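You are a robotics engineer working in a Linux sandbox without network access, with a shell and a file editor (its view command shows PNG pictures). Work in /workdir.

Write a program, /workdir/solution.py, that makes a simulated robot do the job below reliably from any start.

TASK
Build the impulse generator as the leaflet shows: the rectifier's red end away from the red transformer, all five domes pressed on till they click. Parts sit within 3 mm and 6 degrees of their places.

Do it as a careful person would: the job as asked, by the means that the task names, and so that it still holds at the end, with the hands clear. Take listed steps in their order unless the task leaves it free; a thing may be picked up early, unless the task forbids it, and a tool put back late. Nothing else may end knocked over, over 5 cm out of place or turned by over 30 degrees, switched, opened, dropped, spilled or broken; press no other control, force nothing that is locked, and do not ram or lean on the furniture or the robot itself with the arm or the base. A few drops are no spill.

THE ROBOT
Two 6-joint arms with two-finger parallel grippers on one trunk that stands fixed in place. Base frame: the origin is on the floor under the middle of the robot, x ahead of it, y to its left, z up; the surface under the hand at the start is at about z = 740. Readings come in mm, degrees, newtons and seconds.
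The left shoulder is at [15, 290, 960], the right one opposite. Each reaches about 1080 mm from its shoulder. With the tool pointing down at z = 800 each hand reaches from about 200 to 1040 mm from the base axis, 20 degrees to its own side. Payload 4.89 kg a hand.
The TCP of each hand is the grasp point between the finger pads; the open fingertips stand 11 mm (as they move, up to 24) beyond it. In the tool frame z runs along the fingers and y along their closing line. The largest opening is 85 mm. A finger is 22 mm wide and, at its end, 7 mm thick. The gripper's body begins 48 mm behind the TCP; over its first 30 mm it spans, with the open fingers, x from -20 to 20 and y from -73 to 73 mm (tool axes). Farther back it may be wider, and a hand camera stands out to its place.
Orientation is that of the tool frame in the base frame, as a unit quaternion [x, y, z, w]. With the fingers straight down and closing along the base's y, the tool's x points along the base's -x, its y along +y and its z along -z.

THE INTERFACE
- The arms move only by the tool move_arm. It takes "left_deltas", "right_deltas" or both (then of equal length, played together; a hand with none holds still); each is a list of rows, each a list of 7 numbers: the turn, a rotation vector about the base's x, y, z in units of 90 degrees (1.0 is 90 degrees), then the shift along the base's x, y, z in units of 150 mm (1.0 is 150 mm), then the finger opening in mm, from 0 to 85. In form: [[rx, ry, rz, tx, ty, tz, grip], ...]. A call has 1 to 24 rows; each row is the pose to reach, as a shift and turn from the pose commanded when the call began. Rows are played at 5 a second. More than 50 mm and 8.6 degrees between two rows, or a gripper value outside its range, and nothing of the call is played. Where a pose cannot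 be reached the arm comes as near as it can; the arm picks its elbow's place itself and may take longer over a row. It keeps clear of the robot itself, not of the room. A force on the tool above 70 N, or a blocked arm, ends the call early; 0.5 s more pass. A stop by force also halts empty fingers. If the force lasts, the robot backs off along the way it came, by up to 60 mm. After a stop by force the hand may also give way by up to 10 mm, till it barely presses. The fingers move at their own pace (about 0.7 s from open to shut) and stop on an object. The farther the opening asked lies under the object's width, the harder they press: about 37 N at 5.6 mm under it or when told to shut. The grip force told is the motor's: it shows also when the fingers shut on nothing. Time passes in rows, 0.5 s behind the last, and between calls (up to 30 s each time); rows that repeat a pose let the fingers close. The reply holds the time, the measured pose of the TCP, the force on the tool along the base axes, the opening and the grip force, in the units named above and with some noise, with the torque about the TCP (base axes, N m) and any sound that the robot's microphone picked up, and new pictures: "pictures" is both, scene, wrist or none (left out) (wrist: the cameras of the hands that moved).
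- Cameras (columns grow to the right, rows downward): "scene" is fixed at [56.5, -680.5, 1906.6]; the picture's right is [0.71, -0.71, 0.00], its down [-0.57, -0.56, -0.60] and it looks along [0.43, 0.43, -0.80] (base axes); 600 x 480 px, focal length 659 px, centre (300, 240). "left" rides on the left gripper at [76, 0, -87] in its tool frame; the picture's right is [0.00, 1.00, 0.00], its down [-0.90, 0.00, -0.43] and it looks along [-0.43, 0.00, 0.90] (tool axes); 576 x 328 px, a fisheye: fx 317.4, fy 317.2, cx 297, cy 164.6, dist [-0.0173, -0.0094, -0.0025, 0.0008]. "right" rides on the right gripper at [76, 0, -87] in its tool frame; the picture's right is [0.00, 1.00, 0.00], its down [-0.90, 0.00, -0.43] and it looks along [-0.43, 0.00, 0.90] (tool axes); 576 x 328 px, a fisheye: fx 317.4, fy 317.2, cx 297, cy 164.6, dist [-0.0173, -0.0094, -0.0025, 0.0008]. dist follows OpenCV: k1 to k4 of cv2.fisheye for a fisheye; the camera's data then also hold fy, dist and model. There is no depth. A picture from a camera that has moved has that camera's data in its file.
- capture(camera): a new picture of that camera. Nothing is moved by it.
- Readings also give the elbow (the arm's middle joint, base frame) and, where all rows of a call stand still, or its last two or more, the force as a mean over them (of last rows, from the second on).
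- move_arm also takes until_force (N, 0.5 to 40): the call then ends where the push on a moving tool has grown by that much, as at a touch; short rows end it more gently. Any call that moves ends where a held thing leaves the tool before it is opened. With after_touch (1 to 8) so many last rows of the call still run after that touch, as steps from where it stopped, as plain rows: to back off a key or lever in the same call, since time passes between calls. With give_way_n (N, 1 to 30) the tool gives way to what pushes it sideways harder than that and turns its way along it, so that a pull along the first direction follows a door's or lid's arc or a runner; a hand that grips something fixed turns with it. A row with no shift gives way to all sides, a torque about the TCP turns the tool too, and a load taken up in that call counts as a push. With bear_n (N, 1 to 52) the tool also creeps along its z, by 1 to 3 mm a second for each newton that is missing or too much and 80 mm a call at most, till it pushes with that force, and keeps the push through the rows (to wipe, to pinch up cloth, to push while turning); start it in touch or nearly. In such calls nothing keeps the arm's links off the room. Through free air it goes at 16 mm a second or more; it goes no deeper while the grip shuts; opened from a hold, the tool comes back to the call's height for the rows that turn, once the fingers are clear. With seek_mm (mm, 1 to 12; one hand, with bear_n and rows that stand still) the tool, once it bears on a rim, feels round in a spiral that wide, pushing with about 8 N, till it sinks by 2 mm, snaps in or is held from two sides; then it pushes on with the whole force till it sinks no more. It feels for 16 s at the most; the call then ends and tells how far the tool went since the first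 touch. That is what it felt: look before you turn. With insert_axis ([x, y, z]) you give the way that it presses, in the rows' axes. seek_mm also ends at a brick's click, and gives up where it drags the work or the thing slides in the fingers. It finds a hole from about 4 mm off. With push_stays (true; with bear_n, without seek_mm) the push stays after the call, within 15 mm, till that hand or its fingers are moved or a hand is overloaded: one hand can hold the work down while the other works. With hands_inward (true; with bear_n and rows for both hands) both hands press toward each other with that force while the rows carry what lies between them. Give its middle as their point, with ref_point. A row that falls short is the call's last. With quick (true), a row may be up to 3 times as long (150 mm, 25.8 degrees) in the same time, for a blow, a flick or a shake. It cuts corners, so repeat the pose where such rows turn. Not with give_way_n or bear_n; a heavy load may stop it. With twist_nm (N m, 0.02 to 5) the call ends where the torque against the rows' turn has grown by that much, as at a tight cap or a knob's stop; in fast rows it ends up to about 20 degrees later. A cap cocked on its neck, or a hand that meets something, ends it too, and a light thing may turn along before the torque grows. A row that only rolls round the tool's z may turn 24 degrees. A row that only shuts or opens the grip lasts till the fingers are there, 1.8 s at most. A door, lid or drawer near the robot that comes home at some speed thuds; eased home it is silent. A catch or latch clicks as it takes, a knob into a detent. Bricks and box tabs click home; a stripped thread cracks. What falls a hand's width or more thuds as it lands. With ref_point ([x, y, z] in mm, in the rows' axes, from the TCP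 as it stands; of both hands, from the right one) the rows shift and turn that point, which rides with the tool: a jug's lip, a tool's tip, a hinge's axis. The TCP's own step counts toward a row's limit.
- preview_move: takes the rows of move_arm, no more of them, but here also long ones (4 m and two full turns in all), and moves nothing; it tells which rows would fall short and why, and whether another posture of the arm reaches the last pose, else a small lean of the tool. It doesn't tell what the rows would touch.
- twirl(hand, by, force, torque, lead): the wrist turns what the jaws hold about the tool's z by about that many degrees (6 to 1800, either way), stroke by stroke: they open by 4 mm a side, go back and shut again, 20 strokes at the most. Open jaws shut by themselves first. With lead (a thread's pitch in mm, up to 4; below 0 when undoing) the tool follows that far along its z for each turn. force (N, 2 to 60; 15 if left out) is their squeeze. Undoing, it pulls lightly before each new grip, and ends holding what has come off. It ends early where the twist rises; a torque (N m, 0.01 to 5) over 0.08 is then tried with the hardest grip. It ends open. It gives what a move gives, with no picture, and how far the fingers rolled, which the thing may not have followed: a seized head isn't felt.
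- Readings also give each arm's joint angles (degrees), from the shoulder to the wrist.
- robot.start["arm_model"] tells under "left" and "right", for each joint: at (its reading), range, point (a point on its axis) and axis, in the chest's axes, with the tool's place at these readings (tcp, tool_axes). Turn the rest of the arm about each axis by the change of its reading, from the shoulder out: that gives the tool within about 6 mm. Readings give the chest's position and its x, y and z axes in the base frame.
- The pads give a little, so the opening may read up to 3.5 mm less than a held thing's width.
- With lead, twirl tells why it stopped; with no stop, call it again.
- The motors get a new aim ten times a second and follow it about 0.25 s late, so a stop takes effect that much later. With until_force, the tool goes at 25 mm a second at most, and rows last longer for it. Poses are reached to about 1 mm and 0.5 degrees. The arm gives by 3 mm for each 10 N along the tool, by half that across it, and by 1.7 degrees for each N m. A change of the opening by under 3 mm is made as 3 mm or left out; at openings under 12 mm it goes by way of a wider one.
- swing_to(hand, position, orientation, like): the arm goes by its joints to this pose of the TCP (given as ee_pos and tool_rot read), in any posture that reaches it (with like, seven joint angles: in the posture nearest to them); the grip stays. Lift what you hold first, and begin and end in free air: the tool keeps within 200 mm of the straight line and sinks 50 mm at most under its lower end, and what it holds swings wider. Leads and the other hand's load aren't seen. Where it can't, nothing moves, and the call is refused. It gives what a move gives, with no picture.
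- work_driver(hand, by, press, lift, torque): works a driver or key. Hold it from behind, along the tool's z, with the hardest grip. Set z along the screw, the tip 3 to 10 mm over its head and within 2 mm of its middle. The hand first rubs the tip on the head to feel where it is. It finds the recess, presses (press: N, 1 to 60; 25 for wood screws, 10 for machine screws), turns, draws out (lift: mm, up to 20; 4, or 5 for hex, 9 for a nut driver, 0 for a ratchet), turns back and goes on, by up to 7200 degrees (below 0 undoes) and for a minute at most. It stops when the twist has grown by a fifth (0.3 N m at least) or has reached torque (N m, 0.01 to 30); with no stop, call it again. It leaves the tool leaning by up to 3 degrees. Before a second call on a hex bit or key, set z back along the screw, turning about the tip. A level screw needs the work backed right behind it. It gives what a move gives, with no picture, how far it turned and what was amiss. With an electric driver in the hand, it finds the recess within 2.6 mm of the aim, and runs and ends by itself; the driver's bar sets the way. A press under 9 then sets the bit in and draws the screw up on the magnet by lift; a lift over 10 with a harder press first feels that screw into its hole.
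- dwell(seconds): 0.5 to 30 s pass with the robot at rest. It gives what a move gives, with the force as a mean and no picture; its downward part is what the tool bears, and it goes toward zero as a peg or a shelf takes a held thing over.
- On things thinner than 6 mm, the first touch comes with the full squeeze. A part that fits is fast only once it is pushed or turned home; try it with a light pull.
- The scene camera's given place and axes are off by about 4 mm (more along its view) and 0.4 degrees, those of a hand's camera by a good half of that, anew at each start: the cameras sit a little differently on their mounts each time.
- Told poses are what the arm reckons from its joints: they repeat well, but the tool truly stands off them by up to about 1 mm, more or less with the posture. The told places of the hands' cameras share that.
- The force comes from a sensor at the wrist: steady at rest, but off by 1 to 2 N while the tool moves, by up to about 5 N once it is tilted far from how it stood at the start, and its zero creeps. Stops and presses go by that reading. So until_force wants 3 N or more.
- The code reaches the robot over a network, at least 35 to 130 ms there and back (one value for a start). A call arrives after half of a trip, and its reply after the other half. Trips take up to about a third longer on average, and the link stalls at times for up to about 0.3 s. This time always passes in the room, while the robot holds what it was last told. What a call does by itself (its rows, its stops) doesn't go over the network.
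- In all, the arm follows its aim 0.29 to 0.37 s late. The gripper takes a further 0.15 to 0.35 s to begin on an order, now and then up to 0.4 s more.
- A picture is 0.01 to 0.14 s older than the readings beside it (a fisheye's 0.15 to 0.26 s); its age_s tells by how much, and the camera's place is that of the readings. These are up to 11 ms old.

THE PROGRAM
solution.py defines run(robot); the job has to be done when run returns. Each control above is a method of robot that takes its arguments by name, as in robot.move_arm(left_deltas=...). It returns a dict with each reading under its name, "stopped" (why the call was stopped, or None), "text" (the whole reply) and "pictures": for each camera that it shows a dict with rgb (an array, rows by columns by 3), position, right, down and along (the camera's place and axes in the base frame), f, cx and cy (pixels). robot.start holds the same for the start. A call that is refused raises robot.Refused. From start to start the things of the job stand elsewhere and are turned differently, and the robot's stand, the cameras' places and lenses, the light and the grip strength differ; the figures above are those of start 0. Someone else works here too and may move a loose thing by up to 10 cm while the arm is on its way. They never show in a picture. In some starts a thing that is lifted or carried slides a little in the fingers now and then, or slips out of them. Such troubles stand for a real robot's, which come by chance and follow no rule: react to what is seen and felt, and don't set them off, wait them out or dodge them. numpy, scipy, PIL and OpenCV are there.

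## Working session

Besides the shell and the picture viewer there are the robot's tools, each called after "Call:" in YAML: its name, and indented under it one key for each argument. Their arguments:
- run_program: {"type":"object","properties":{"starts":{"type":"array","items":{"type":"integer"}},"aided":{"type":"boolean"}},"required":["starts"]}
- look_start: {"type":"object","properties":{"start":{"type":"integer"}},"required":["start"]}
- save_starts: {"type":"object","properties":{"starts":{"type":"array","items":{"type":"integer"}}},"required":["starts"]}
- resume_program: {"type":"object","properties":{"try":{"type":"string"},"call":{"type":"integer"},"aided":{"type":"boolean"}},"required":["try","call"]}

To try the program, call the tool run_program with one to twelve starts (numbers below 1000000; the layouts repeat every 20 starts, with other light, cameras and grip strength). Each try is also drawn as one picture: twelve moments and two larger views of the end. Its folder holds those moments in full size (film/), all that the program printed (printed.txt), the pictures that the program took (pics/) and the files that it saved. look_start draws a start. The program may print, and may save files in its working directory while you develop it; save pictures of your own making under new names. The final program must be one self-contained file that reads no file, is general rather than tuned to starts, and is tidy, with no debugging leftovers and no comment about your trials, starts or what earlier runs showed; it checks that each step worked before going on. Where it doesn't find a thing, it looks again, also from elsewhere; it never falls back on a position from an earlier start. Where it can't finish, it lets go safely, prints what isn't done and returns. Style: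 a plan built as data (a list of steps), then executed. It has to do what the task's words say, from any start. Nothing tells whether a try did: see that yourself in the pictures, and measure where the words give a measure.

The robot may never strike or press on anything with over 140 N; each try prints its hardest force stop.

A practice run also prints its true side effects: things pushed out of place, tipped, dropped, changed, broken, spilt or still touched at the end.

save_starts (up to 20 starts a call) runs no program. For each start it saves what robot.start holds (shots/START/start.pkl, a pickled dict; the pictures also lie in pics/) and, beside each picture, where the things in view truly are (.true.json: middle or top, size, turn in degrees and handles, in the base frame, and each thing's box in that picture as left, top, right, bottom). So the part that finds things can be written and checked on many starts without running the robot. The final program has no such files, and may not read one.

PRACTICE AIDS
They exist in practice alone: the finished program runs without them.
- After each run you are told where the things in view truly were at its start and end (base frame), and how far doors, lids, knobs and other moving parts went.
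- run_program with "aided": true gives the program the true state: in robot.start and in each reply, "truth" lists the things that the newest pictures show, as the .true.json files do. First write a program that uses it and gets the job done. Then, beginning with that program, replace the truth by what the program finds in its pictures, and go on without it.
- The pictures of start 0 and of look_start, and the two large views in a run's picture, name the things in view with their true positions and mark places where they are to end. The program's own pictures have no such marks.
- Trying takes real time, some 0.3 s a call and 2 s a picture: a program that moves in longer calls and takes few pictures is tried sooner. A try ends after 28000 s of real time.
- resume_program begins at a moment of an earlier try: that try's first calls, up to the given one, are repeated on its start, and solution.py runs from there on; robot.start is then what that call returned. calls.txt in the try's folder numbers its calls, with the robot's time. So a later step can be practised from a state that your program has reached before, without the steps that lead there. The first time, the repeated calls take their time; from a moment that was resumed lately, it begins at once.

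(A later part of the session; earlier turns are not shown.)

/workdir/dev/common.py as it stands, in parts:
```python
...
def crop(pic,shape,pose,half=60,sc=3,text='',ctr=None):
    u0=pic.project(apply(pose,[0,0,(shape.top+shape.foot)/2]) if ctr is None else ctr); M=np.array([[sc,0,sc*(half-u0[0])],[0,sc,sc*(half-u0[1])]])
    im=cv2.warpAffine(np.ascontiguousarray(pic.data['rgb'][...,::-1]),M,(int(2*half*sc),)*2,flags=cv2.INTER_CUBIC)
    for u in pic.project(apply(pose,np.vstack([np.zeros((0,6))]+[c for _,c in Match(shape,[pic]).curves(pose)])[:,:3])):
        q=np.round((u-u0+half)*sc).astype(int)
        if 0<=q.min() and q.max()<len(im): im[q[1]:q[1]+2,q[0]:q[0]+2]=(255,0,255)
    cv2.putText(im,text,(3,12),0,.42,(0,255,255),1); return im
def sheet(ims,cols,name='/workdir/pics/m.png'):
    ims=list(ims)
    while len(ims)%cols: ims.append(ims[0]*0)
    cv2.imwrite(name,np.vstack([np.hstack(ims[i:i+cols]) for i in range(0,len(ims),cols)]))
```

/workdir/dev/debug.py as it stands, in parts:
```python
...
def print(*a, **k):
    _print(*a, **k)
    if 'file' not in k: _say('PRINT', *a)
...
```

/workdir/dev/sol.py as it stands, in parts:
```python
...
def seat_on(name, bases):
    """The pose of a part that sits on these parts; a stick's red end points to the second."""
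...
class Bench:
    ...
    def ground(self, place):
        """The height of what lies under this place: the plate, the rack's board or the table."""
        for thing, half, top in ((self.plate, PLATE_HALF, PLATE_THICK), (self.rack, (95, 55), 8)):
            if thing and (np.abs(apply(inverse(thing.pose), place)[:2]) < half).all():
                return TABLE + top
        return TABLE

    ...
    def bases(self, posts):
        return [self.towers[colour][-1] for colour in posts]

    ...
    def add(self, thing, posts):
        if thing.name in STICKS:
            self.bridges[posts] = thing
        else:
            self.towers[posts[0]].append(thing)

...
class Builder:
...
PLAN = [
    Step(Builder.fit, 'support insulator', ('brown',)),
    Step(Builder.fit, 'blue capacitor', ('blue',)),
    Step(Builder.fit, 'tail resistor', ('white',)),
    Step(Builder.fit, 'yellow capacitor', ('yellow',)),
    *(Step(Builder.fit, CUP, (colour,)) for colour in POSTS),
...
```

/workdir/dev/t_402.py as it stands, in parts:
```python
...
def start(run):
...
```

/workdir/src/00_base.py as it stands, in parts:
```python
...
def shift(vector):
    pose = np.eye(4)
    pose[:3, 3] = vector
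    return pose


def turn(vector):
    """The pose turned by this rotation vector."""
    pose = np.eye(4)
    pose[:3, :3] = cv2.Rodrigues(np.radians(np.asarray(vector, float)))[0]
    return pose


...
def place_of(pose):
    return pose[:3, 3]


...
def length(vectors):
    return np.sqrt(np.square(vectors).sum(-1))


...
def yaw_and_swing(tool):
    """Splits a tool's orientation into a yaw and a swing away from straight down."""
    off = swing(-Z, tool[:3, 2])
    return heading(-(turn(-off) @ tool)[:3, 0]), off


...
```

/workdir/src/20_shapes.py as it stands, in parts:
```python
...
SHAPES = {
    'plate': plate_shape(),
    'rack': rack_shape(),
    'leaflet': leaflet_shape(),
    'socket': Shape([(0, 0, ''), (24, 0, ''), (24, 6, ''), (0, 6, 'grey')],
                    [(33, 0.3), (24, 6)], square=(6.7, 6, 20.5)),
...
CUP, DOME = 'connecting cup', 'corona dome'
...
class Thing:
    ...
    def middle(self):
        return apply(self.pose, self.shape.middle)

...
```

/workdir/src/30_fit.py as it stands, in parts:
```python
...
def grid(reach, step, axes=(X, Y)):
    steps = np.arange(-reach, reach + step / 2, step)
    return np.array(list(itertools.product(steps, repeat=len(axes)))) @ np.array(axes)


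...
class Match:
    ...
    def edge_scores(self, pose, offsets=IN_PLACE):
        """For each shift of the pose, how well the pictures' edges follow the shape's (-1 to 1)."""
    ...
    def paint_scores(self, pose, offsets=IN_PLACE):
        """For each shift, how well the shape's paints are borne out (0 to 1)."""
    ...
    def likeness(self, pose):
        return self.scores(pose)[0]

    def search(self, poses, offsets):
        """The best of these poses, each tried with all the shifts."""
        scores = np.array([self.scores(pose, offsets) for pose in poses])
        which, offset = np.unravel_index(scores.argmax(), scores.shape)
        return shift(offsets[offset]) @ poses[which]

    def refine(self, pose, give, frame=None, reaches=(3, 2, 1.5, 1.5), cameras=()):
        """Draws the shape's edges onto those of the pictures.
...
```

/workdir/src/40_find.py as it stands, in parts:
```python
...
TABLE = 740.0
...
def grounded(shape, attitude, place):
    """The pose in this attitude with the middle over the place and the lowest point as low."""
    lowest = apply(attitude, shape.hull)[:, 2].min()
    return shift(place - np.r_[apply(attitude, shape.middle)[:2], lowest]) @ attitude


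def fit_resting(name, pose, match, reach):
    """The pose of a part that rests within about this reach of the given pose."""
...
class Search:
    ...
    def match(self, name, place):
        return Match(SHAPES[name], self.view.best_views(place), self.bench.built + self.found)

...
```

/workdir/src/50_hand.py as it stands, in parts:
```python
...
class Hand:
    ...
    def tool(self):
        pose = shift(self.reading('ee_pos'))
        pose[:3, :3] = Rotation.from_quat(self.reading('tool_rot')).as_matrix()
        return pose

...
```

```bash
cd /workdir/dev; cat > t_432.py <<'E'
from t_402 import *
b,B,P,fs,mk=start('028_start432'); step=PLAN[-2]; ims=[]
for st in PLAN[:-2]:
    if st.action is Builder.fit: B.add(Thing(st.part,seat_on(st.part,B.bases(st.posts))),st.posts)
B.loose=[]; bases=B.bases(step.posts)
seat=seat_on(step.part,bases)
for f in fs[100:]:
    p=mk(f)
    if p.n>560 and length((place_of(p.tool)-place_of(seat))[:2])<55 and p.tool[2,3]<1020:
        p.opening=50; thing=Thing(step.part,seat); m=B.match(thing,[p]); m.others=[o for o in m.others if o not in bases]
        ps=[m.refine(thing.pose,(1,1,1,0,0,0),reaches=(2,1.5)),fit_resting(step.part,thing.pose,m,1.5)]
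        print(p.n,p.side,place_of(p.tool).round(),np.round([(m.likeness(q),m.edge_scores(q)[0],m.paint_scores(q)[0],length(place_of(q-seat))) for q in ps],2).tolist()); ims.append(crop(p,thing.shape,ps[1],100,2,str(p.n)))
sheet(ims[:6],3)
E
python t_432.py
```

```text
685 left [606.  -9. 941.] [[0.63, 0.43, 0.92, 0.44], [0.63, 0.43, 0.92, 0.34]]
694 left [582.  21. 967.] [[0.62, 0.43, 0.9, 0.53], [0.62, 0.43, 0.91, 0.23]]
723 left [592.  10. 902.] [[0.34, 0.18, 0.65, 0.97], [0.33, 0.17, 0.65, 0.95]]
767 left [592.  10. 901.] [[0.32, 0.17, 0.64, 0.77], [0.33, 0.17, 0.64, 0.73]]
811 left [592.   9. 901.] [[0.31, 0.15, 0.63, 0.63], [0.31, 0.15, 0.64, 0.66]]
816 right [614. -38. 900.] [[0.44, 0.3, 0.66, 1.21], [0.44, 0.29, 0.66, 1.32]]
853 left [592.   9. 902.] [[0.3, 0.14, 0.64, 0.66], [0.3, 0.14, 0.64, 0.68]]
895 left [592.  10. 901.] [[0.35, 0.18, 0.65, 0.76], [0.34, 0.18, 0.65, 0.69]]
927 left [592.   9. 902.] [[0.34, 0.19, 0.64, 0.62], [0.34, 0.19, 0.64, 0.66]]
968 left [592.   9. 901.] [[0.33, 0.17, 0.65, 0.7], [0.33, 0.17, 0.65, 0.63]]
1006 left [593.  10. 902.] [[0.33, 0.17, 0.63, 0.82], [0.33, 0.17, 0.63, 0.88]]
1046 left [592.  10. 902.] [[0.32, 0.16, 0.64, 0.65], [0.32, 0.16, 0.64, 0.68]]
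1051 right [615. -38. 899.] [[0.47, 0.34, 0.66, 1.21], [0.45, 0.31, 0.66, 1.34]]
```

View /workdir/pics/m.png

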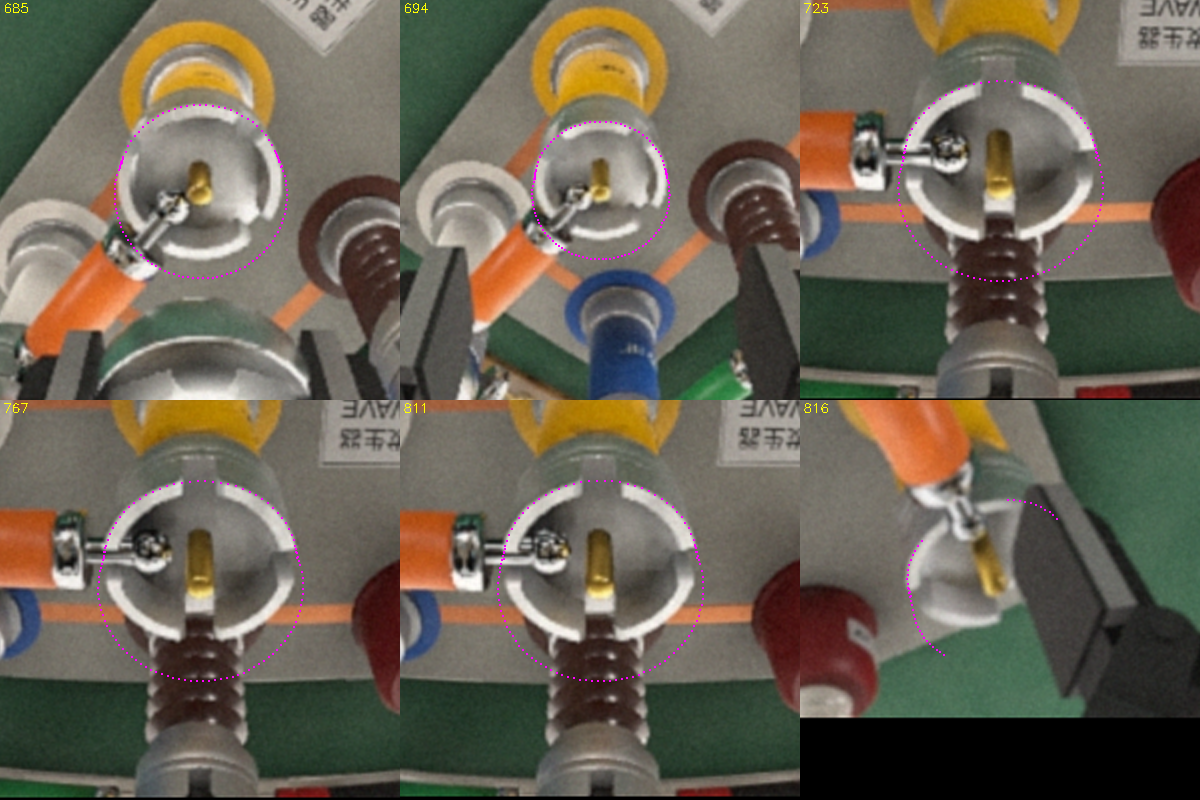

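```bash
cd /workdir; python - <<'E'
import cv2,numpy as np,glob,os
d='/workdir/runs/028_start432/pics/'
n=lambda f:int(os.path.basename(f).split('_')[0])
fs=sorted(glob.glob(d+'*.png'),key=n)
print([os.path.basename(f)[:5] for f in fs if 545<n(f)<740])
i=[n(f) for f in fs].index(685)
sel=fs[i-2:i+2]+[fs[i+3],fs[i+9]]
ims=[]
for f in sel:
    im=cv2.imread(f); cv2.putText(im,os.path.basename(f),(3,14),0,.5,(0,255,255),1); ims.append(im)
cv2.imwrite('/workdir/pics/m432.png',np.vstack([np.hstack(ims[i:i+2]) for i in (0,2,4)]))
E
```

```text
['547_r', '549_r', '551_r', '559_r', '567_r', '579_r', '581_r', '589_r', '597_r', '608_r', '610_r', '619_r', '628_r', '630_r', '632_r', '641_r', '645_l', '647_l', '659_l', '666_l', '674_l', '676_l', '678_l', '685_l', '694_l', '697_l', '699_l', '701_l', '703_l', '705_l', '707_l', '710_r', '712_r', '714_r', '716_r', '718_r', '720_r', '723_l', '726_l', '728_l', '730_l', '733_r', '735_r']
```

View /workdir/pics/m432.png

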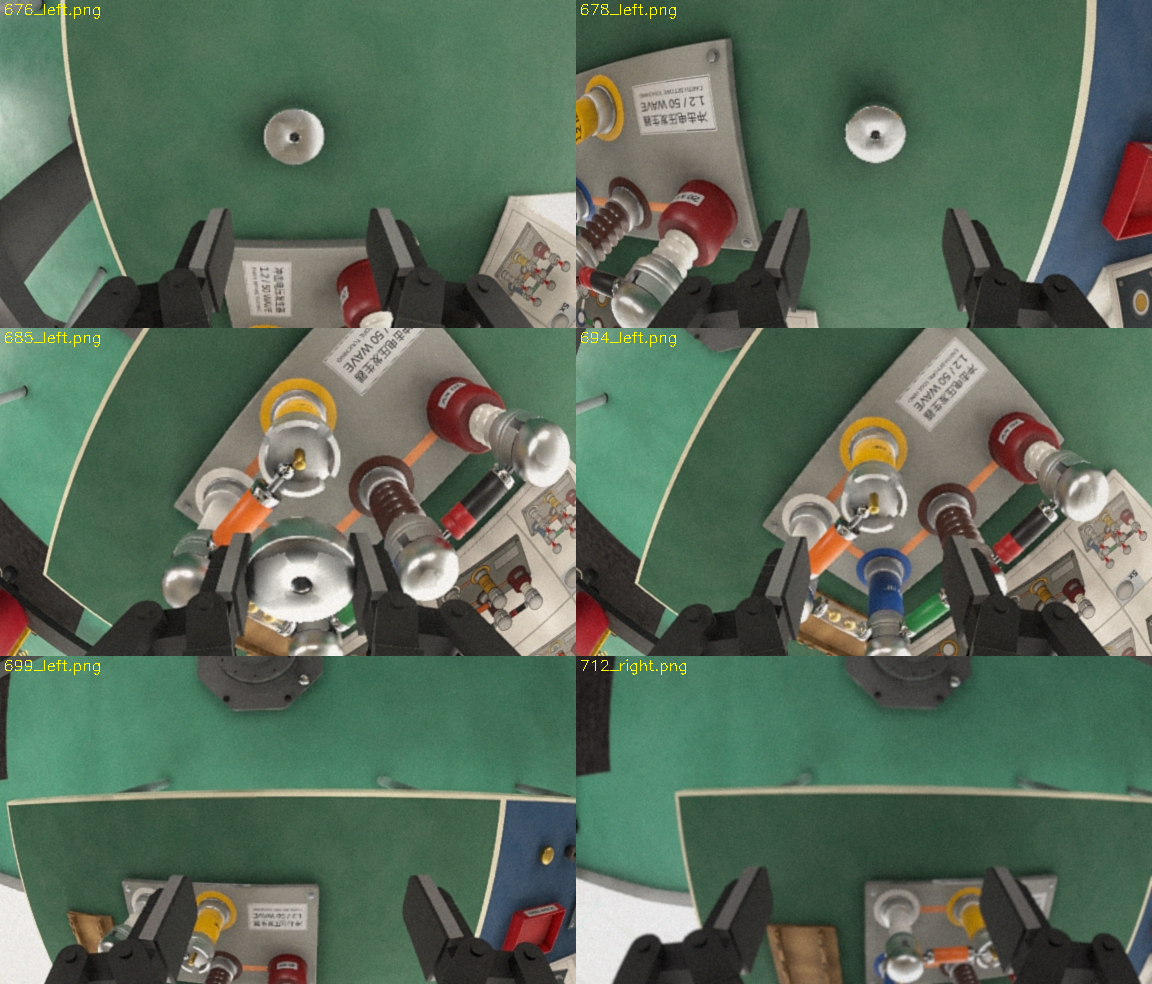

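```bash
cd /workdir/dev; cat > t_432b.py <<'E'
from t_402 import *
b,B,P,fs,mk=start('028_start432'); ims=[]
for st in PLAN[:-2]:
    if st.action is Builder.fit: B.add(Thing(st.part,seat_on(st.part,B.bases(st.posts))),st.posts)
B.loose=[]; N={int(os.path.basename(f).split('_')[0]):f for f in fs}; S=SHAPES[DOME]
keep={}
for ns in ((645,647),(676,678)):
    ps=[mk(N[n]) for n in ns]
    for p in ps: p.opening=56
    place=np.r_[place_of(ps[-1].tool)[:2],TABLE]; place[2]=B.ground(place); m=B.match(Thing(DOME,shift(place)),ps); print(ns,place,[yaw_and_swing(p.tool) for p in ps])
    for tilt in (0,180):
        pose=m.search([grounded(S,turn(Y*tilt),place)],grid(24,1.5)); pose=max((fit_resting(DOME,pose,m,r) for r in (3,12)),key=m.likeness)
        print(tilt,Thing(DOME,pose).middle.round(1),pose[2,2].round(3),m.likeness(pose).round(2),m.edge_scores(pose).round(2),m.paint_scores(pose).round(2))
        ims+=[crop(p,S,pose,48,3,f'{p.n} {tilt}') for p in ps]
    keep[ns]=(ps,place)
pickle.dump(keep,open('/tmp/k432.pkl','wb'))
top=np.vstack([np.hstack(ims[:4]),np.hstack(ims[4:])])
cv2.imwrite('/workdir/pics/m.png',np.vstack([top,np.hstack([cv2.imread(N[n]) for n in (659,666)])]))
E
python t_432b.py
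```

```text
(645, 647) [433.97311786 266.1527625  740.        ] [(49.89664057182764, array([-10.95532637, -13.78951174,   0.        ])), (-40.02099066199827, array([-13.6717492 ,  10.95638159,   0.        ]))]
0 [405.6 264.2 752. ] 1.0 0.16 [0.21] [0.12]
180 [438.6 292.9 751.7] -0.995 0.12 [0.1] [0.16]
(676, 678) [626.61602188 266.88840314 740.        ] [(-89.93733080056082, array([-0.05744314, -0.36848411,  0.        ])), (-0.021760732952870163, array([ 0.14317154, -0.07688386,  0.        ]))]
0 [624.2 262.2 752. ] 1.0 0.7 [0.52] [0.95]
180 [623.3 268.1 751.7] -1.0 0.89 [0.81] [0.99]
```

View /workdir/pics/m.png

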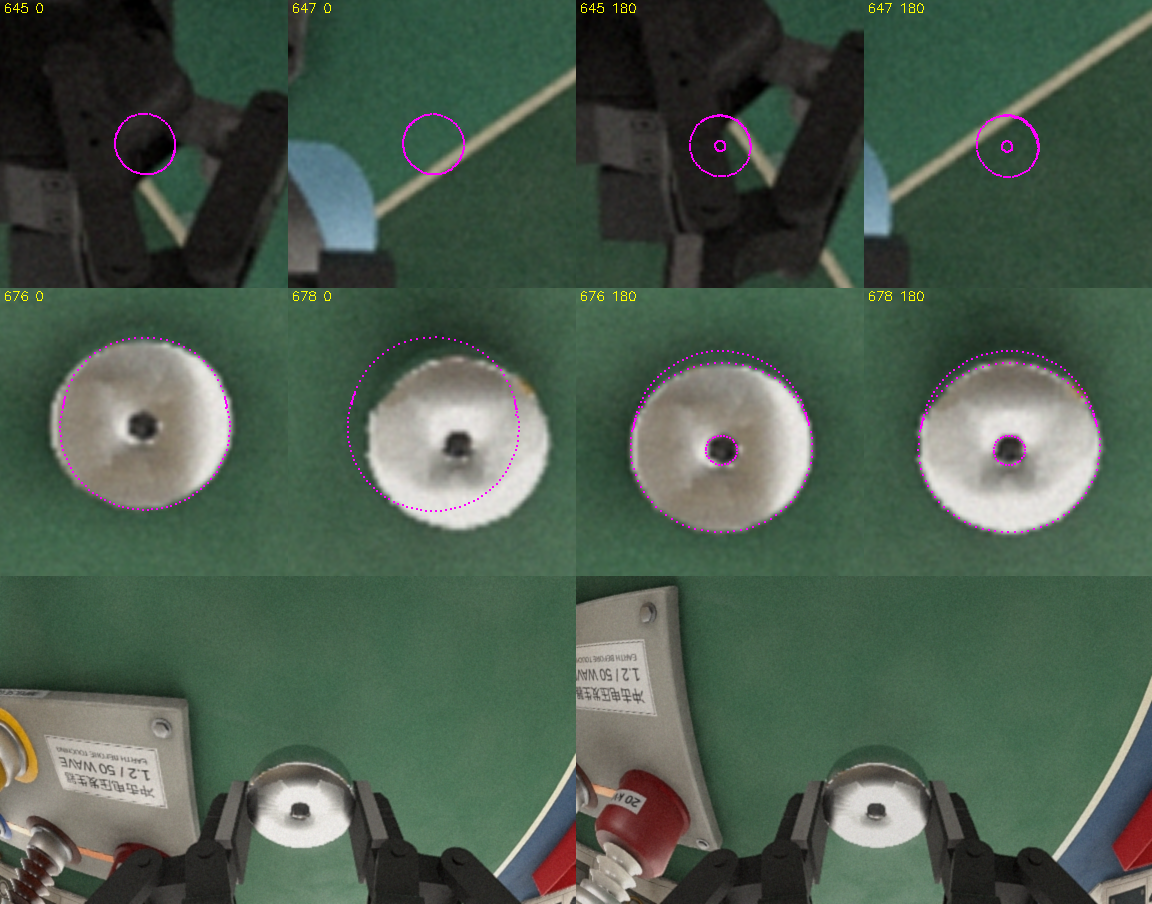

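```bash
cd /workdir; ls; ls src dev | head -150; wc -l src/*.py solution.py
```

```text
all_true.txt
dev
pics
runs
shots
solution.py
src
start0
tools_m.py
dev:
a1.txt
a2.txt
c1.py
calib.pkl
cam.py
collect.py
common.py
debug.py
e1.py
e2.py
e3.py
e4.py
e5.py
e6.py
ed.py
ev.sh
final_a.py
final_b.py
final_c.py
final_d.py
final_e.py
found0.pkl
found1.pkl
found10.pkl
found11.pkl
found12.pkl
found13.pkl
found14.pkl
found15.pkl
found16.pkl
found17.pkl
found18.pkl
found19.pkl
found2.pkl
found3.pkl
found4.pkl
found5.pkl
found6.pkl
found7.pkl
found8.pkl
found9.pkl
fs.py
lb.py
lint.py
m1.py
m2.py
m3.py
m4.npy
m4.py
meas.py
mk.sh
mont.py
ov.py
par.sh
pv.py
rl.py
sol.py
src_011
src_015
src_018
src_020
src_023
src_024
src_025
src_026
src_028
src_mid
t_112.py
t_201.py
t_2201.py
t_402.py
t_403.py
t_412.py
t_423.py
t_432.py
t_432b.py
t_among.py
t_base.py
t_base2.py
t_cal.py
t_cal2.py
t_cal3.py
t_close.py
t_clut.py
t_dh.py
t_fall.py
t_find.py
t_flat.py
t_free.py
t_grip.py
t_hold.py
t_hold2.py
t_lay.py
t_low.py
t_new.py
t_new2.py
t_plan.py
t_plan2.py
t_plate.py
t_sits.py
t_sits2.py
t_slide.py
t_slips.py
t_spark.py
t_stats.py
t_stick.py
t_stick2.py
t_stock.py
t_stuck.py
t_stuck2.py
t_stuck3.py
t_take.py
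t_take2.py
t_yaw.py
tf.sh
topv.py
v1.py
v10.py
v11.py
v12.py
v13.py
v14.py
v15.py
v2.py
v3.py
v4.py
v5.py
v6.py
v7.py
v8.py
v9.py
xlib.py

src:
00_base.py
10_picture.py
20_shapes.py
30_fit.py
40_find.py
50_hand.py
60_plan.py
70_bench.py
80_job.py
   187 src/00_base.py
   109 src/10_picture.py
   317 src/20_shapes.py
   130 src/30_fit.py
   405 src/40_find.py
   132 src/50_hand.py
   250 src/60_plan.py
   130 src/70_bench.py
   525 src/80_job.py
  2185 solution.py
  4370 total
```

```bash
cd /workdir; cat src/80_job.py
```

```text
# ------------------------------------------------------------------ the work

# From where a hand views its side of the table: x, y and lean.
SWEEP = [(420, 400, -12), (420, 130, -12), (600, 130, -5),
         (790, 130, 6), (790, 400, 6), (600, 400, -5)]
# A part that stops higher than this over its seat has missed it.
LEEWAY = {**dict.fromkeys(COLUMNS + STICKS, 6.5), CUP: 7.0, DOME: 7.3}
# The changes in x, y and yaw with which it is then tried.
PROBES = [(0, 0, 0), (0, 0, -3.5), (0, 0, 3.5), (-1.1, 0, 0), (1.1, 0, 0), (0, 1.1, 0),
          (0, -1.1, 0), (0, 0, -7), (0, 0, 7), (1.3, 1.3, 0), (-1.3, -1.3, 0), (1.3, -1.3, 0),
          (-1.3, 1.3, 0)]
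# The likeness that shows a part on its seat; grey parts need more, as the empty seat is grey too.
SEATED = {**dict.fromkeys(KIT, 0.35), 'tail resistor': 0.5, DOME: 0.65}


def pad_frame(hold):
    """In the tool: a frame on the held part's axis between the pads, its z along that axis."""
    axis = unit(hold[:3, 2] * (1, 0, 1))
    frame = shift(place_of(hold) + hold[:3, 2] * ((8 * Z - place_of(hold)) @ hold[:3, 2]))
    frame[:3, :3] = np.column_stack([np.cross(Y, axis), Y, axis])
    return frame


def centred(hold):
    """The hold once the pads have pushed the part into their middle."""
    frame = pad_frame(hold)
    squared = turn(swing(hold[:3, 2], frame[:3, 2]))
    return shift(place_of(frame) * (1, 0, 1)) @ squared @ shift(-place_of(frame)) @ hold


class Builder:
    def __init__(self, robot):
        self.hands = [Hand(robot, side) for side in ('left', 'right')]
        self.bench, self.sweeps = None, 0
        self.delivered = None                   # the part last brought to its posts, and these

    # ---- getting about

    def idle_hands(self):
        return [hand for hand in self.hands if not hand.load]

    def free_way(self, hand, goal):
        if not self.bench:
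            return [goal]
        room = self.bench.room()
        poses = room.route(hand, goal)
        if hand.load and len(poses) != 1:
            poses = careful_way(hand, goal, room, self.bench.table) or poses
        if not poses:
            raise Setback(f'there is no free way for the {hand.side} hand')
        return poses

    def send_home(self, hand):
        if length(place_of(hand.aim) - place_of(hand.home)) > 30:
            hand.move(*self.free_way(hand, hand.home))

    def route(self, hand, goal):
        """Gets the other hand out of the way, if it is idle, and gives this hand's way."""
        for other in self.idle_hands():
            if other is not hand:
                self.send_home(other)
        return self.free_way(hand, goal)

    # ---- looking

    def sweep(self):
        """Pictures of the whole table, from other places at each call."""
        forward, yaw = [(0, 0), (50, 25), (-40, -25)][self.sweeps % 3]
        self.sweeps += 1
        pictures = []
        for hand in self.hands:
            self.send_home(hand)
        for hand in self.hands:
            hand.grip = 85.0
            views = [tool_pose((x + forward, y * hand.sign, HIGH), yaw, lean)
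                     for x, y, lean in SWEEP]
            own = [hand.look(hand.within_reach(view)) for view in views]
            if self.sweeps == 1:
                hand.camera.balance(own)
            pictures += own
            hand.move(hand.home)
        return pictures

    def set_up(self):
        """Finds the fixed things, by the plate how the cameras sit, then everything exactly."""
        pictures = []
        for _ in range(3):
            pictures += self.sweep()
            view = Overview(pictures)
            plate, leaflet = find_plate(view), find_leaflet(view)
            if plate and leaflet:
                break
        else:
            raise Setback('the plate or the leaflet is not to be seen')
        self.bench = Bench(plate, find_table(view, plate), leaflet, find_rack(view))
        self.bench.clutter.carve(pictures)
        for hand in self.hands:
            for yaw, height in ((70 * hand.sign, 235), (0, 205), (-70 * hand.sign, 235)):
                tool = tool_pose((*place_of(plate.pose)[:2], TABLE + height), yaw, -8)
                pictures.append(hand.look(*self.route(hand, hand.within_reach(tool))))
        calibrate(plate, pictures, self.bench.towers['red'])
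        view = Overview(pictures)
        leaflet = find_leaflet(view) or leaflet
        self.bench = Bench(plate, find_table(view, plate), leaflet, find_rack(view))
        self.take_stock(pictures)
        self.bench.clutter.leave_out(self.bench.loose)

    def peer(self, place):
        """A picture of this place from as near as a hand gets, if any does."""
        room = self.bench.room()
        for height, yaw in itertools.product((160, 215), (0, 60, -60)):
            tools = [(hand, hand.within_reach(tool_pose((*place[:2], TABLE + height), yaw)))
                     for hand in self.hands]
            hand, tool = min(tools, key=lambda pair: length(place_of(pair[1]) - place)
                             + 10 * pair[0].strain(pair[1]))
            if room.admits(hand, tool, 85, 15):
                return [hand.look(*self.route(hand, tool))]
        return []

    def take_stock(self, pictures, known=None):
        """Finds the loose parts; looks closer where in doubt, and again where some are missing."""
        for attempt in range(4):
            self.bench.clutter.carve(pictures)
            search = Search(pictures, self.bench)
            search.first_look() if known is None else search.look_again(known)
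            doubts = search.doubts()
            search.accept(0.72)
            self.bench.loose = search.found
            if doubts and attempt % 2 == 0:
                pictures = pictures + sum((self.peer(place) for place in doubts[:4]), [])
            elif search.missing and attempt < 2:
                pictures, known = pictures + self.sweep(), known or search.found
            else:
                break

    def side_view(self, hand, thing, above):
        """For the parts that one picture leaves in doubt: a pose that sees them from the side."""
        room, pivot = self.bench.room(), shift(thing.middle)
        for rise, angle in itertools.product((0, 40), (90, 60, 40)):
            poses = [shift(Z * rise) @ pivot @ turn(Z * sign * angle) @ inverse(pivot) @ above
                     for sign in (-1, 1) if thing.fallen or thing.name in (*STICKS, DOME)]
            for pose in sorted(poses, key=hand.strain):
                if (abs(yaw_and_swing(pose)[0] - yaw_and_swing(above)[0]) < 120
                        and room.admits(hand, pose, hand.grip, 12)):
                    return [pose]
        return []

    def look_closely(self, thing, pictures):
        """Sees exactly where a loose part is."""
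        match = self.bench.match(thing, pictures)
        pose = max((fit_resting(thing.name, thing.pose, match, reach) for reach in (3, 12)),
                   key=match.likeness)
        plain = thing.name in (CUP, DOME) and not thing.fallen
        if match.likeness(pose) < (0.87 if plain else 0.73) * SURE[thing.name]:
            self.bench.tried_in_vain.append(thing.middle)
            raise Setback(f'the {thing.name} is not where it was')
        thing.pose = settled(thing.name, pose, match, self.bench.ground(place_of(pose)))

    def check_hold(self, hand, picture):
        """Sees how the part lies in the fingers by now. True if it has slid."""
        name, tool = hand.load.name, picture.tool
        match, frame = Match(hand.load.shape, [picture]), tool @ pad_frame(hand.hold)
        spin, tilt = 3 * (name in COLUMNS), 4 * (name != DOME)
        before = match.refine(tool @ hand.hold, (0, 0.4, 0, 0, 0, 0), frame)
        steady = match.search([before], grid(2, 0.5, [tool[:3, 0]]))
        steady = match.refine(steady, (0.5, 0.3, 0.15, 0, 0, spin), frame)
        tilted = [frame @ turn(Y * angle) @ inverse(frame) @ before
                  for angle in range(-3 * tilt, 3 * tilt + 1, 4)]
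        down = apply(turn(Z * heading(tool[:3, 0])), block((-1.4, 0, -22), (1.4, 0, 6), 0.7))
        aside = grid(55, 1, [frame[:3, 2]]) if name in STICKS else grid(18, 1, [frame[:3, 0]])
        slid = match.search(tilted, np.vstack([down, aside]))
        slid = match.refine(slid, (0.3, 0.3, 0.5, 0, tilt / 8, spin), frame)
        has_slid = (match.edge_scores(slid)[0] > match.edge_scores(steady)[0] + 0.08
                    and max(length(place_of(slid - before)), angle_between(slid, before) / 2) > 2.5)
        pose = slid if has_slid else steady
        if match.likeness(pose) < 0.3:
            raise Setback(f'the {name} is not to be seen in the fingers')
        hold = inverse(tool) @ pose
        if not has_slid:
            hold[0, 3] += 0.7 * (hand.hold - hold)[0, 3]    # the close-up told this better
        hand.hold = hold
        return has_slid

    # ---- handling

    def pick(self, thing, goals):
        """Takes the part so that it can be brought to one of the goals. None if no hand can."""
        room = self.bench.room([thing])
        choice = choose_grip(self.idle_hands(), thing, room, goals)
        for _ in range(3):
            if not choice.hand:
                return None
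            hand = choice.hand
            hand.grip = choice.opening
            views = self.side_view(hand, thing, hover(choice.tool)) + [hover(choice.tool)]
            self.look_closely(thing, [hand.look(*self.route(hand, view)) for view in views])
            choice = choose_grip(self.idle_hands(), thing, room, goals, ready=hand)
            if choice.hand is hand and angle_between(choice.tool, hand.aim) < 35:
                break
        else:
            raise Setback(f'no steady grip on the {thing.name} was found')
        if hand.grip != choice.opening:
            hand.set_grip(choice.opening)
        hand.move(*self.route(hand, hover(choice.tool)))
        if hand.feel(way_in(choice.tool), 7, 10) or hand.feel(choice.tool, 7, 4):
            self.bench.barred.extend(fingertips(choice.tool, choice.width))
            raise Setback(f'the fingers met something on their way to the {thing.name}')
        hand.set_grip(choice.width - 8)
        if abs(hand.opening - choice.width) > 3:
            hand.set_grip(choice.opening)
            self.bench.tried_in_vain.append(thing.middle)
            raise Setback(f'the fingers missed the {thing.name}')
        self.bench.loose.remove(thing)
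        hand.load, hand.width = thing, choice.width
        hand.hold = centred(inverse(hand.tool) @ thing.pose)
        return hand

    def plan_release(self, hand, goals):
        choice = choose_release(hand, hand.width, hand.hold, goals, self.bench.room(), leeway=1.5)
        if not choice.hand:
            raise Setback(f'the {hand.load.name} cannot be put down as it is held')
        return choice

    def lower(self, hand, tool, leeway, beyond=12):
        """Lets the held part down. True if it got within the leeway of this pose of the tool."""
        above = shift(Z * 22) @ tool
        start = at_height(tool, max(hand.aim[2, 3], above[2, 3]))
        hand.move(start, rest=1)
        touched = hand.feel(above, 7, 10) or hand.feel(shift(Z * -beyond) @ tool, 5, 3)
        if not (touched and hand.holding):
            raise Setback(f'the {hand.load.name} met nothing where it was to stand')
        home = hand.tool[2, 3] - tool[2, 3] < leeway
        hand.move(at_height(hand.aim, hand.tool[2, 3]) if home else start, rest=1)
        return home

    def let_go(self, hand, choice):
        """Opens the fingers and backs off; gives the part and a picture of it."""
        thing, hand.load = hand.load, None
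        thing.pose = choice.tool @ hand.hold
        hand.set_grip(choice.opening)
        return thing, hand.look(way_in(hand.aim), hover(hand.aim))

    def set_down(self, hand):
        """Puts the held part onto a free place; fingertips that stand out past it land first."""
        goals = [(cost + 2 * gap, shift(Z * gap) @ pose)
                 for cost, pose in self.bench.parking(hand.load) for gap in (0, 5, 10, 15)]
        for leeway in (5, 10, 25):
            above = shift(Z * 45) @ self.plan_release(hand, goals).tool
            picture = hand.look(*self.route(hand, above))
            with suppress(Setback):             # out of sight, it is still put down by feel
                self.check_hold(hand, picture)
            spot = (above @ hand.hold)[:2, 3]
            near = [length(pose[:2, 3] - spot) < 30 for _, pose in goals]
            choice = self.plan_release(hand, list(itertools.compress(goals, near)))
            hand.move(*self.route(hand, shift(Z * 45) @ choice.tool))
            if self.lower(hand, choice.tool, leeway, beyond=45):
                thing, _ = self.let_go(hand, choice)
                thing.pose = shift(Z * (TABLE - thing.hull[:, 2].min())) @ thing.pose
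                self.bench.loose.append(thing)
                return
            goals = [goal for goal, taken in zip(goals, near) if not taken]
        raise Setback(f'no free place for the {hand.load.name} was found')

    def hand_over(self, giver, lean):
        """Holds a toppled part up, its top upward, for the other hand to take. Gives that hand."""
        bench, (taker,) = self.bench, self.idle_hands()
        place = np.array([420, -250 * giver.sign, HIGH])
        yaw = giver.wrist(tool_pose(place))[1]
        low, high = tool_pose(place, yaw), tool_pose(place + Z * 1.35 * lean, yaw, lean)
        over = high[2, 3] + 150
        self.check_hold(giver, giver.look(*self.route(giver, low)))
        thing = Thing(giver.load.name, high @ giver.hold)
        try:
            taker.move(at_height(taker.home, over))
            giver.move(high, rest=2)
            bench.loose.append(thing)
            bench.grippers = [Gripper(giver.tool, giver.opening)]
            if thing.toppled or not self.pick(thing, bench.parking(thing)):
                raise Setback(f'the {thing.name} cannot be taken over')
            giver.load = None
            giver.set_grip(giver.width + 20)
        finally:
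            bench.loose, bench.grippers = [other for other in bench.loose if other is not thing], []
            taker.retreat(at_height(taker.aim, over), at_height(taker.home, over), taker.home)
            giver.retreat(low)
        return taker

    def move_aside(self, thing):
        """Puts the part onto a free place, upright if possible. False if no hand gets it."""
        hand = self.pick(thing, self.bench.parking(thing))
        if hand and thing.toppled and offering_lean(hand.hold):
            hand = self.hand_over(hand, offering_lean(hand.hold))
        if hand:
            self.set_down(hand)
        return bool(hand)

    def make_room(self, thing, shifted):
        """Moves the part aside or else a neighbour, but none twice. False if none can be moved."""
        near = [other for other in self.bench.loose if length(other.middle - thing.middle) < 125
                and (other.fallen or other not in shifted)]
        for other in sorted(near, key=lambda other: length(other.middle - thing.middle)):
            if self.move_aside(other):
                shifted.append(other)
                return True
        return False

    def clear_the_way(self):
        """Moves the parts that the towers would stand on or shut in."""
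        bench, towers = self.bench, self.bench.finished_towers()

        def cost(thing, extra=()):
            return choose_grip(self.hands, thing, bench.room([thing], extra)).cost

        site = Room([tower.hull for tower in towers])
        near = [thing for thing in bench.loose if site.tree.query(thing.middle)[0] < 110]
        blocking = [thing for thing in near if site.load_gap(thing) < 10
                    or cost(thing, towers) > min(cost(thing) + 2, 8)]
        shifted = []
        for thing in sorted(blocking, key=cost):
            for _ in range(4):
                if thing in shifted or not self.make_room(thing, shifted):
                    break

    def fetch(self, name, goals):
        """Takes up a part of this name, after moving it or its neighbours if no grip will do."""
        def cost(part):
            return choose_grip(self.hands, part, self.bench.room([part]), goals).cost

        shifted = []
        for _ in range(5):
            parts = [thing for thing in self.bench.loose if thing.name == name]
            if not parts:
                raise Setback(f'no {name} is to be seen')
            parts = [part for part in parts if not part.fallen] or parts
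            thing = min(parts, key=cost) if len(parts) > 1 else parts[0]
            hand = not thing.fallen and self.pick(thing, goals)
            if hand:
                return hand
            if not self.make_room(thing, shifted):
                break
        raise Setback(f'the {name} cannot be gripped')

    def viewpoint(self, hand, tool):
        """A pose near this one from which the camera sees past the held part to its seat."""
        room, sides = self.bench.room(), [(-10, 65), (-10, -65)]
        back, across = unit(tool[:3, 0] * (1, 1, 0)), unit(tool[:3, 1] * (1, 1, 0))
        for height, (x, y) in itertools.product(
                (45, 70), sides if hand.load.name in STICKS else [(-25, 0), (0, 45), (0, -45)]):
            pose = shift(back * x + across * y + Z * height) @ tool
            if (room.load_gap(Thing(hand.load.name, pose @ hand.hold)) > 10
                    and room.admits(hand, pose, hand.opening, 8)):
                return pose
        return shift(Z * 45) @ tool

    # ---- the steps of the plan

    def fit(self, step):
        """Brings the step's part onto its post or posts, unless it is there."""
        if self.bench.has(step.part, step.posts):
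            return
        bench, bases = self.bench, self.bench.bases(step.posts)

        def goals():
            return [(0.0, pose) for pose in alike(step.part, seat_on(step.part, bases))]

        hand = self.fetch(step.part, goals())
        probes = iter(PROBES)
        for _ in PROBES:
            planned = self.plan_release(hand, goals()).tool
            picture = hand.look(*self.route(hand, self.viewpoint(hand, planned)))
            if self.check_hold(hand, picture):
                probes = iter(PROBES)
            self.delivered = step.part, step.posts
            held = Thing(step.part, picture.tool @ hand.hold)
            for colour in step.posts:
                bench.locate_top(colour, picture, held)
            choice = self.plan_release(hand, [(angle_between(pose, planned @ hand.hold) / 20, pose)
                                              for _, pose in goals()])
            hand.move(*self.route(hand, shift(Z * 45) @ choice.tool))
            hand.heard, pivot = '', shift(place_of(choice.tool @ hand.hold))
            x, y, yaw = next(probes)
            tool = pivot @ nudge((x, y, 0, 0, 0, yaw)) @ inverse(pivot) @ choice.tool
            if self.lower(hand, tool, LEEWAY[step.part]):
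                break
        else:
            raise Setback(f'the {step.part} does not go home')
        _, picture = self.let_go(hand, choice)
        if not self.sits(step, [picture]):
            raise Setback(f'the {step.part} does not sit as it should')
        if 'snap' in hand.heard:
            bench.clicked.add(step.posts)

    def sits(self, step, pictures):
        """Whether the pictures show the step's part in its place; if so it counts as built."""
        bases = self.bench.bases(step.posts)
        thing = Thing(step.part, seat_on(step.part, bases))
        match = self.bench.match(thing, pictures)
        if step.part not in STICKS:
            match.others = [other for other in match.others if other not in bases]
        poses = [match.refine(thing.pose, (1, 1, 1, 0, 0, 0), reaches=(2, 1.5)),
                 fit_resting(step.part, thing.pose, match, 1.5)]
        poses = [pose for pose in poses if length(place_of(pose - thing.pose)) < 4
                 and match.likeness(pose) > SEATED[step.part]]
        if not poses:
            return False
        pose = poses[-1]
        if step.part not in STICKS:
            pose = shift(place_of(pose - thing.pose)) @ thing.pose
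        self.bench.add(Thing(step.part, pose), step.posts)
        return True

    def press(self, step):
        """Presses a dome with the shut fingertips, harder and harder, till it clicks."""
        self.fit(step)
        if step.posts in self.bench.clicked:
            return
        dome, = self.bench.bases(step.posts)
        room, top = self.bench.room([dome]), apply(dome.pose, Z * dome.shape.top)
        tools = [tool_pose(top, yaw, lean) @ shift(Z * -fingertip(0))
                 for yaw in range(-90, 91, 15) for lean in (0, 6, 12)]
        options = [(full_strain(hand, tool) + length(yaw_and_swing(tool)[1]) / 6
                    + 0.5 * (length(place_of(hand.aim) - top) > 200), hand, tool)
                   for hand in self.hands for tool in tools]
        for _, hand, tool in sorted(options, key=lambda option: option[0]):
            if room.admits(hand, tool, 0, 8):
                break
        else:
            raise Setback('no hand gets at the dome')
        hand.grip, hand.heard = 0.0, ''
        hand.move(*self.route(hand, hover(tool)))
        hand.set_grip(0)
        hand.move(shift(Z * 14) @ tool, rest=3)
        unloaded = hand.reading('wrist_force')
        if not hand.feel(shift(Z * -8) @ tool, 5, 3):
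            self.delivered = None
            raise Setback('the fingers found no dome to press')
        while ('snap' not in hand.heard and length(hand.reading('wrist_force') - unloaded) < 52
               and hand.tool[2, 3] > tool[2, 3] - 6 and hand.aim[2, 3] > tool[2, 3] - 35):
            hand.move(shift(Z * -3.5) @ hand.aim, rest=1)
        hand.move(hover(tool))
        if 'snap' not in hand.heard:
            raise Setback('the dome did not click')
        self.bench.clicked.add(step.posts)

    # ---- going through with it

    def free_hands(self):
        """Lifts the empty hands clear and puts down what is still held."""
        for hand in self.hands:
            if not hand.holding:
                hand.load = None
            if not hand.load and hand.aim[2, 3] < CRUISE - 5:
                hand.feel(way_in(hand.aim), 30, 10)
                hand.retreat(hand.within_reach(at_height(hand.aim, CRUISE)))
        for hand in self.hands:
            if hand.load:
                self.set_down(hand)

    def recover(self, step):
        """Sorts out the hands, sees whether the step's part is in its place, and looks round."""
        self.free_hands()
        self.bench.forget(step.part, step.posts)
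        pictures = self.sweep()
        if self.delivered == (step.part, step.posts):
            seat = seat_on(step.part, self.bench.bases(step.posts))
            self.sits(step, self.peer(place_of(seat)) or pictures)
        self.take_stock(pictures, self.bench.loose)

    def carry_out(self, step):
        for attempt in range(10):
            try:
                if attempt:
                    self.recover(step)
                if attempt or step is PLAN[0]:
                    self.clear_the_way()
                return step.action(self, step)
            except Setback as setback:
                print(f'{step}: {setback}')
        raise Setback('the step was tried ten times')

    def withdraw(self):
        self.free_hands()
        for hand in self.hands:
            self.send_home(hand)


@dataclass(frozen=True)
class Step:
    action: object
    part: str
    posts: tuple

    def __str__(self):
        return f'{self.action.__name__} the {self.part} at {" and ".join(self.posts)}'


PLAN = [
    Step(Builder.fit, 'support insulator', ('brown',)),
    Step(Builder.fit, 'blue capacitor', ('blue',)),
    Step(Builder.fit, 'tail resistor', ('white',)),
    Step(Builder.fit, 'yellow capacitor', ('yellow',)),
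    *(Step(Builder.fit, CUP, (colour,)) for colour in POSTS),
    Step(Builder.fit, 'rectifier stick', ('red', 'brown')),
    Step(Builder.fit, 'green resistor', ('brown', 'blue')),
    Step(Builder.fit, 'spark gap tube', ('blue', 'white')),
    Step(Builder.fit, 'orange resistor', ('white', 'yellow')),
    *(Step(action, DOME, (colour,)) for colour in POSTS for action in (Builder.fit, Builder.press)),
]


def run(robot):
    builder, left = Builder(robot), list(PLAN)
    try:
        builder.set_up()
        while left:
            builder.carry_out(left[0])
            left.pop(0)
    except (Setback, robot.Refused) as reason:
        print(f'Stopping: {reason}. Not done:', *left, sep='\n  ')
    try:
        builder.withdraw()
    except (Setback, robot.Refused) as reason:
        print(f'The hands are not clear: {reason}')
    if not left:
        print('The impulse generator is built.')
```

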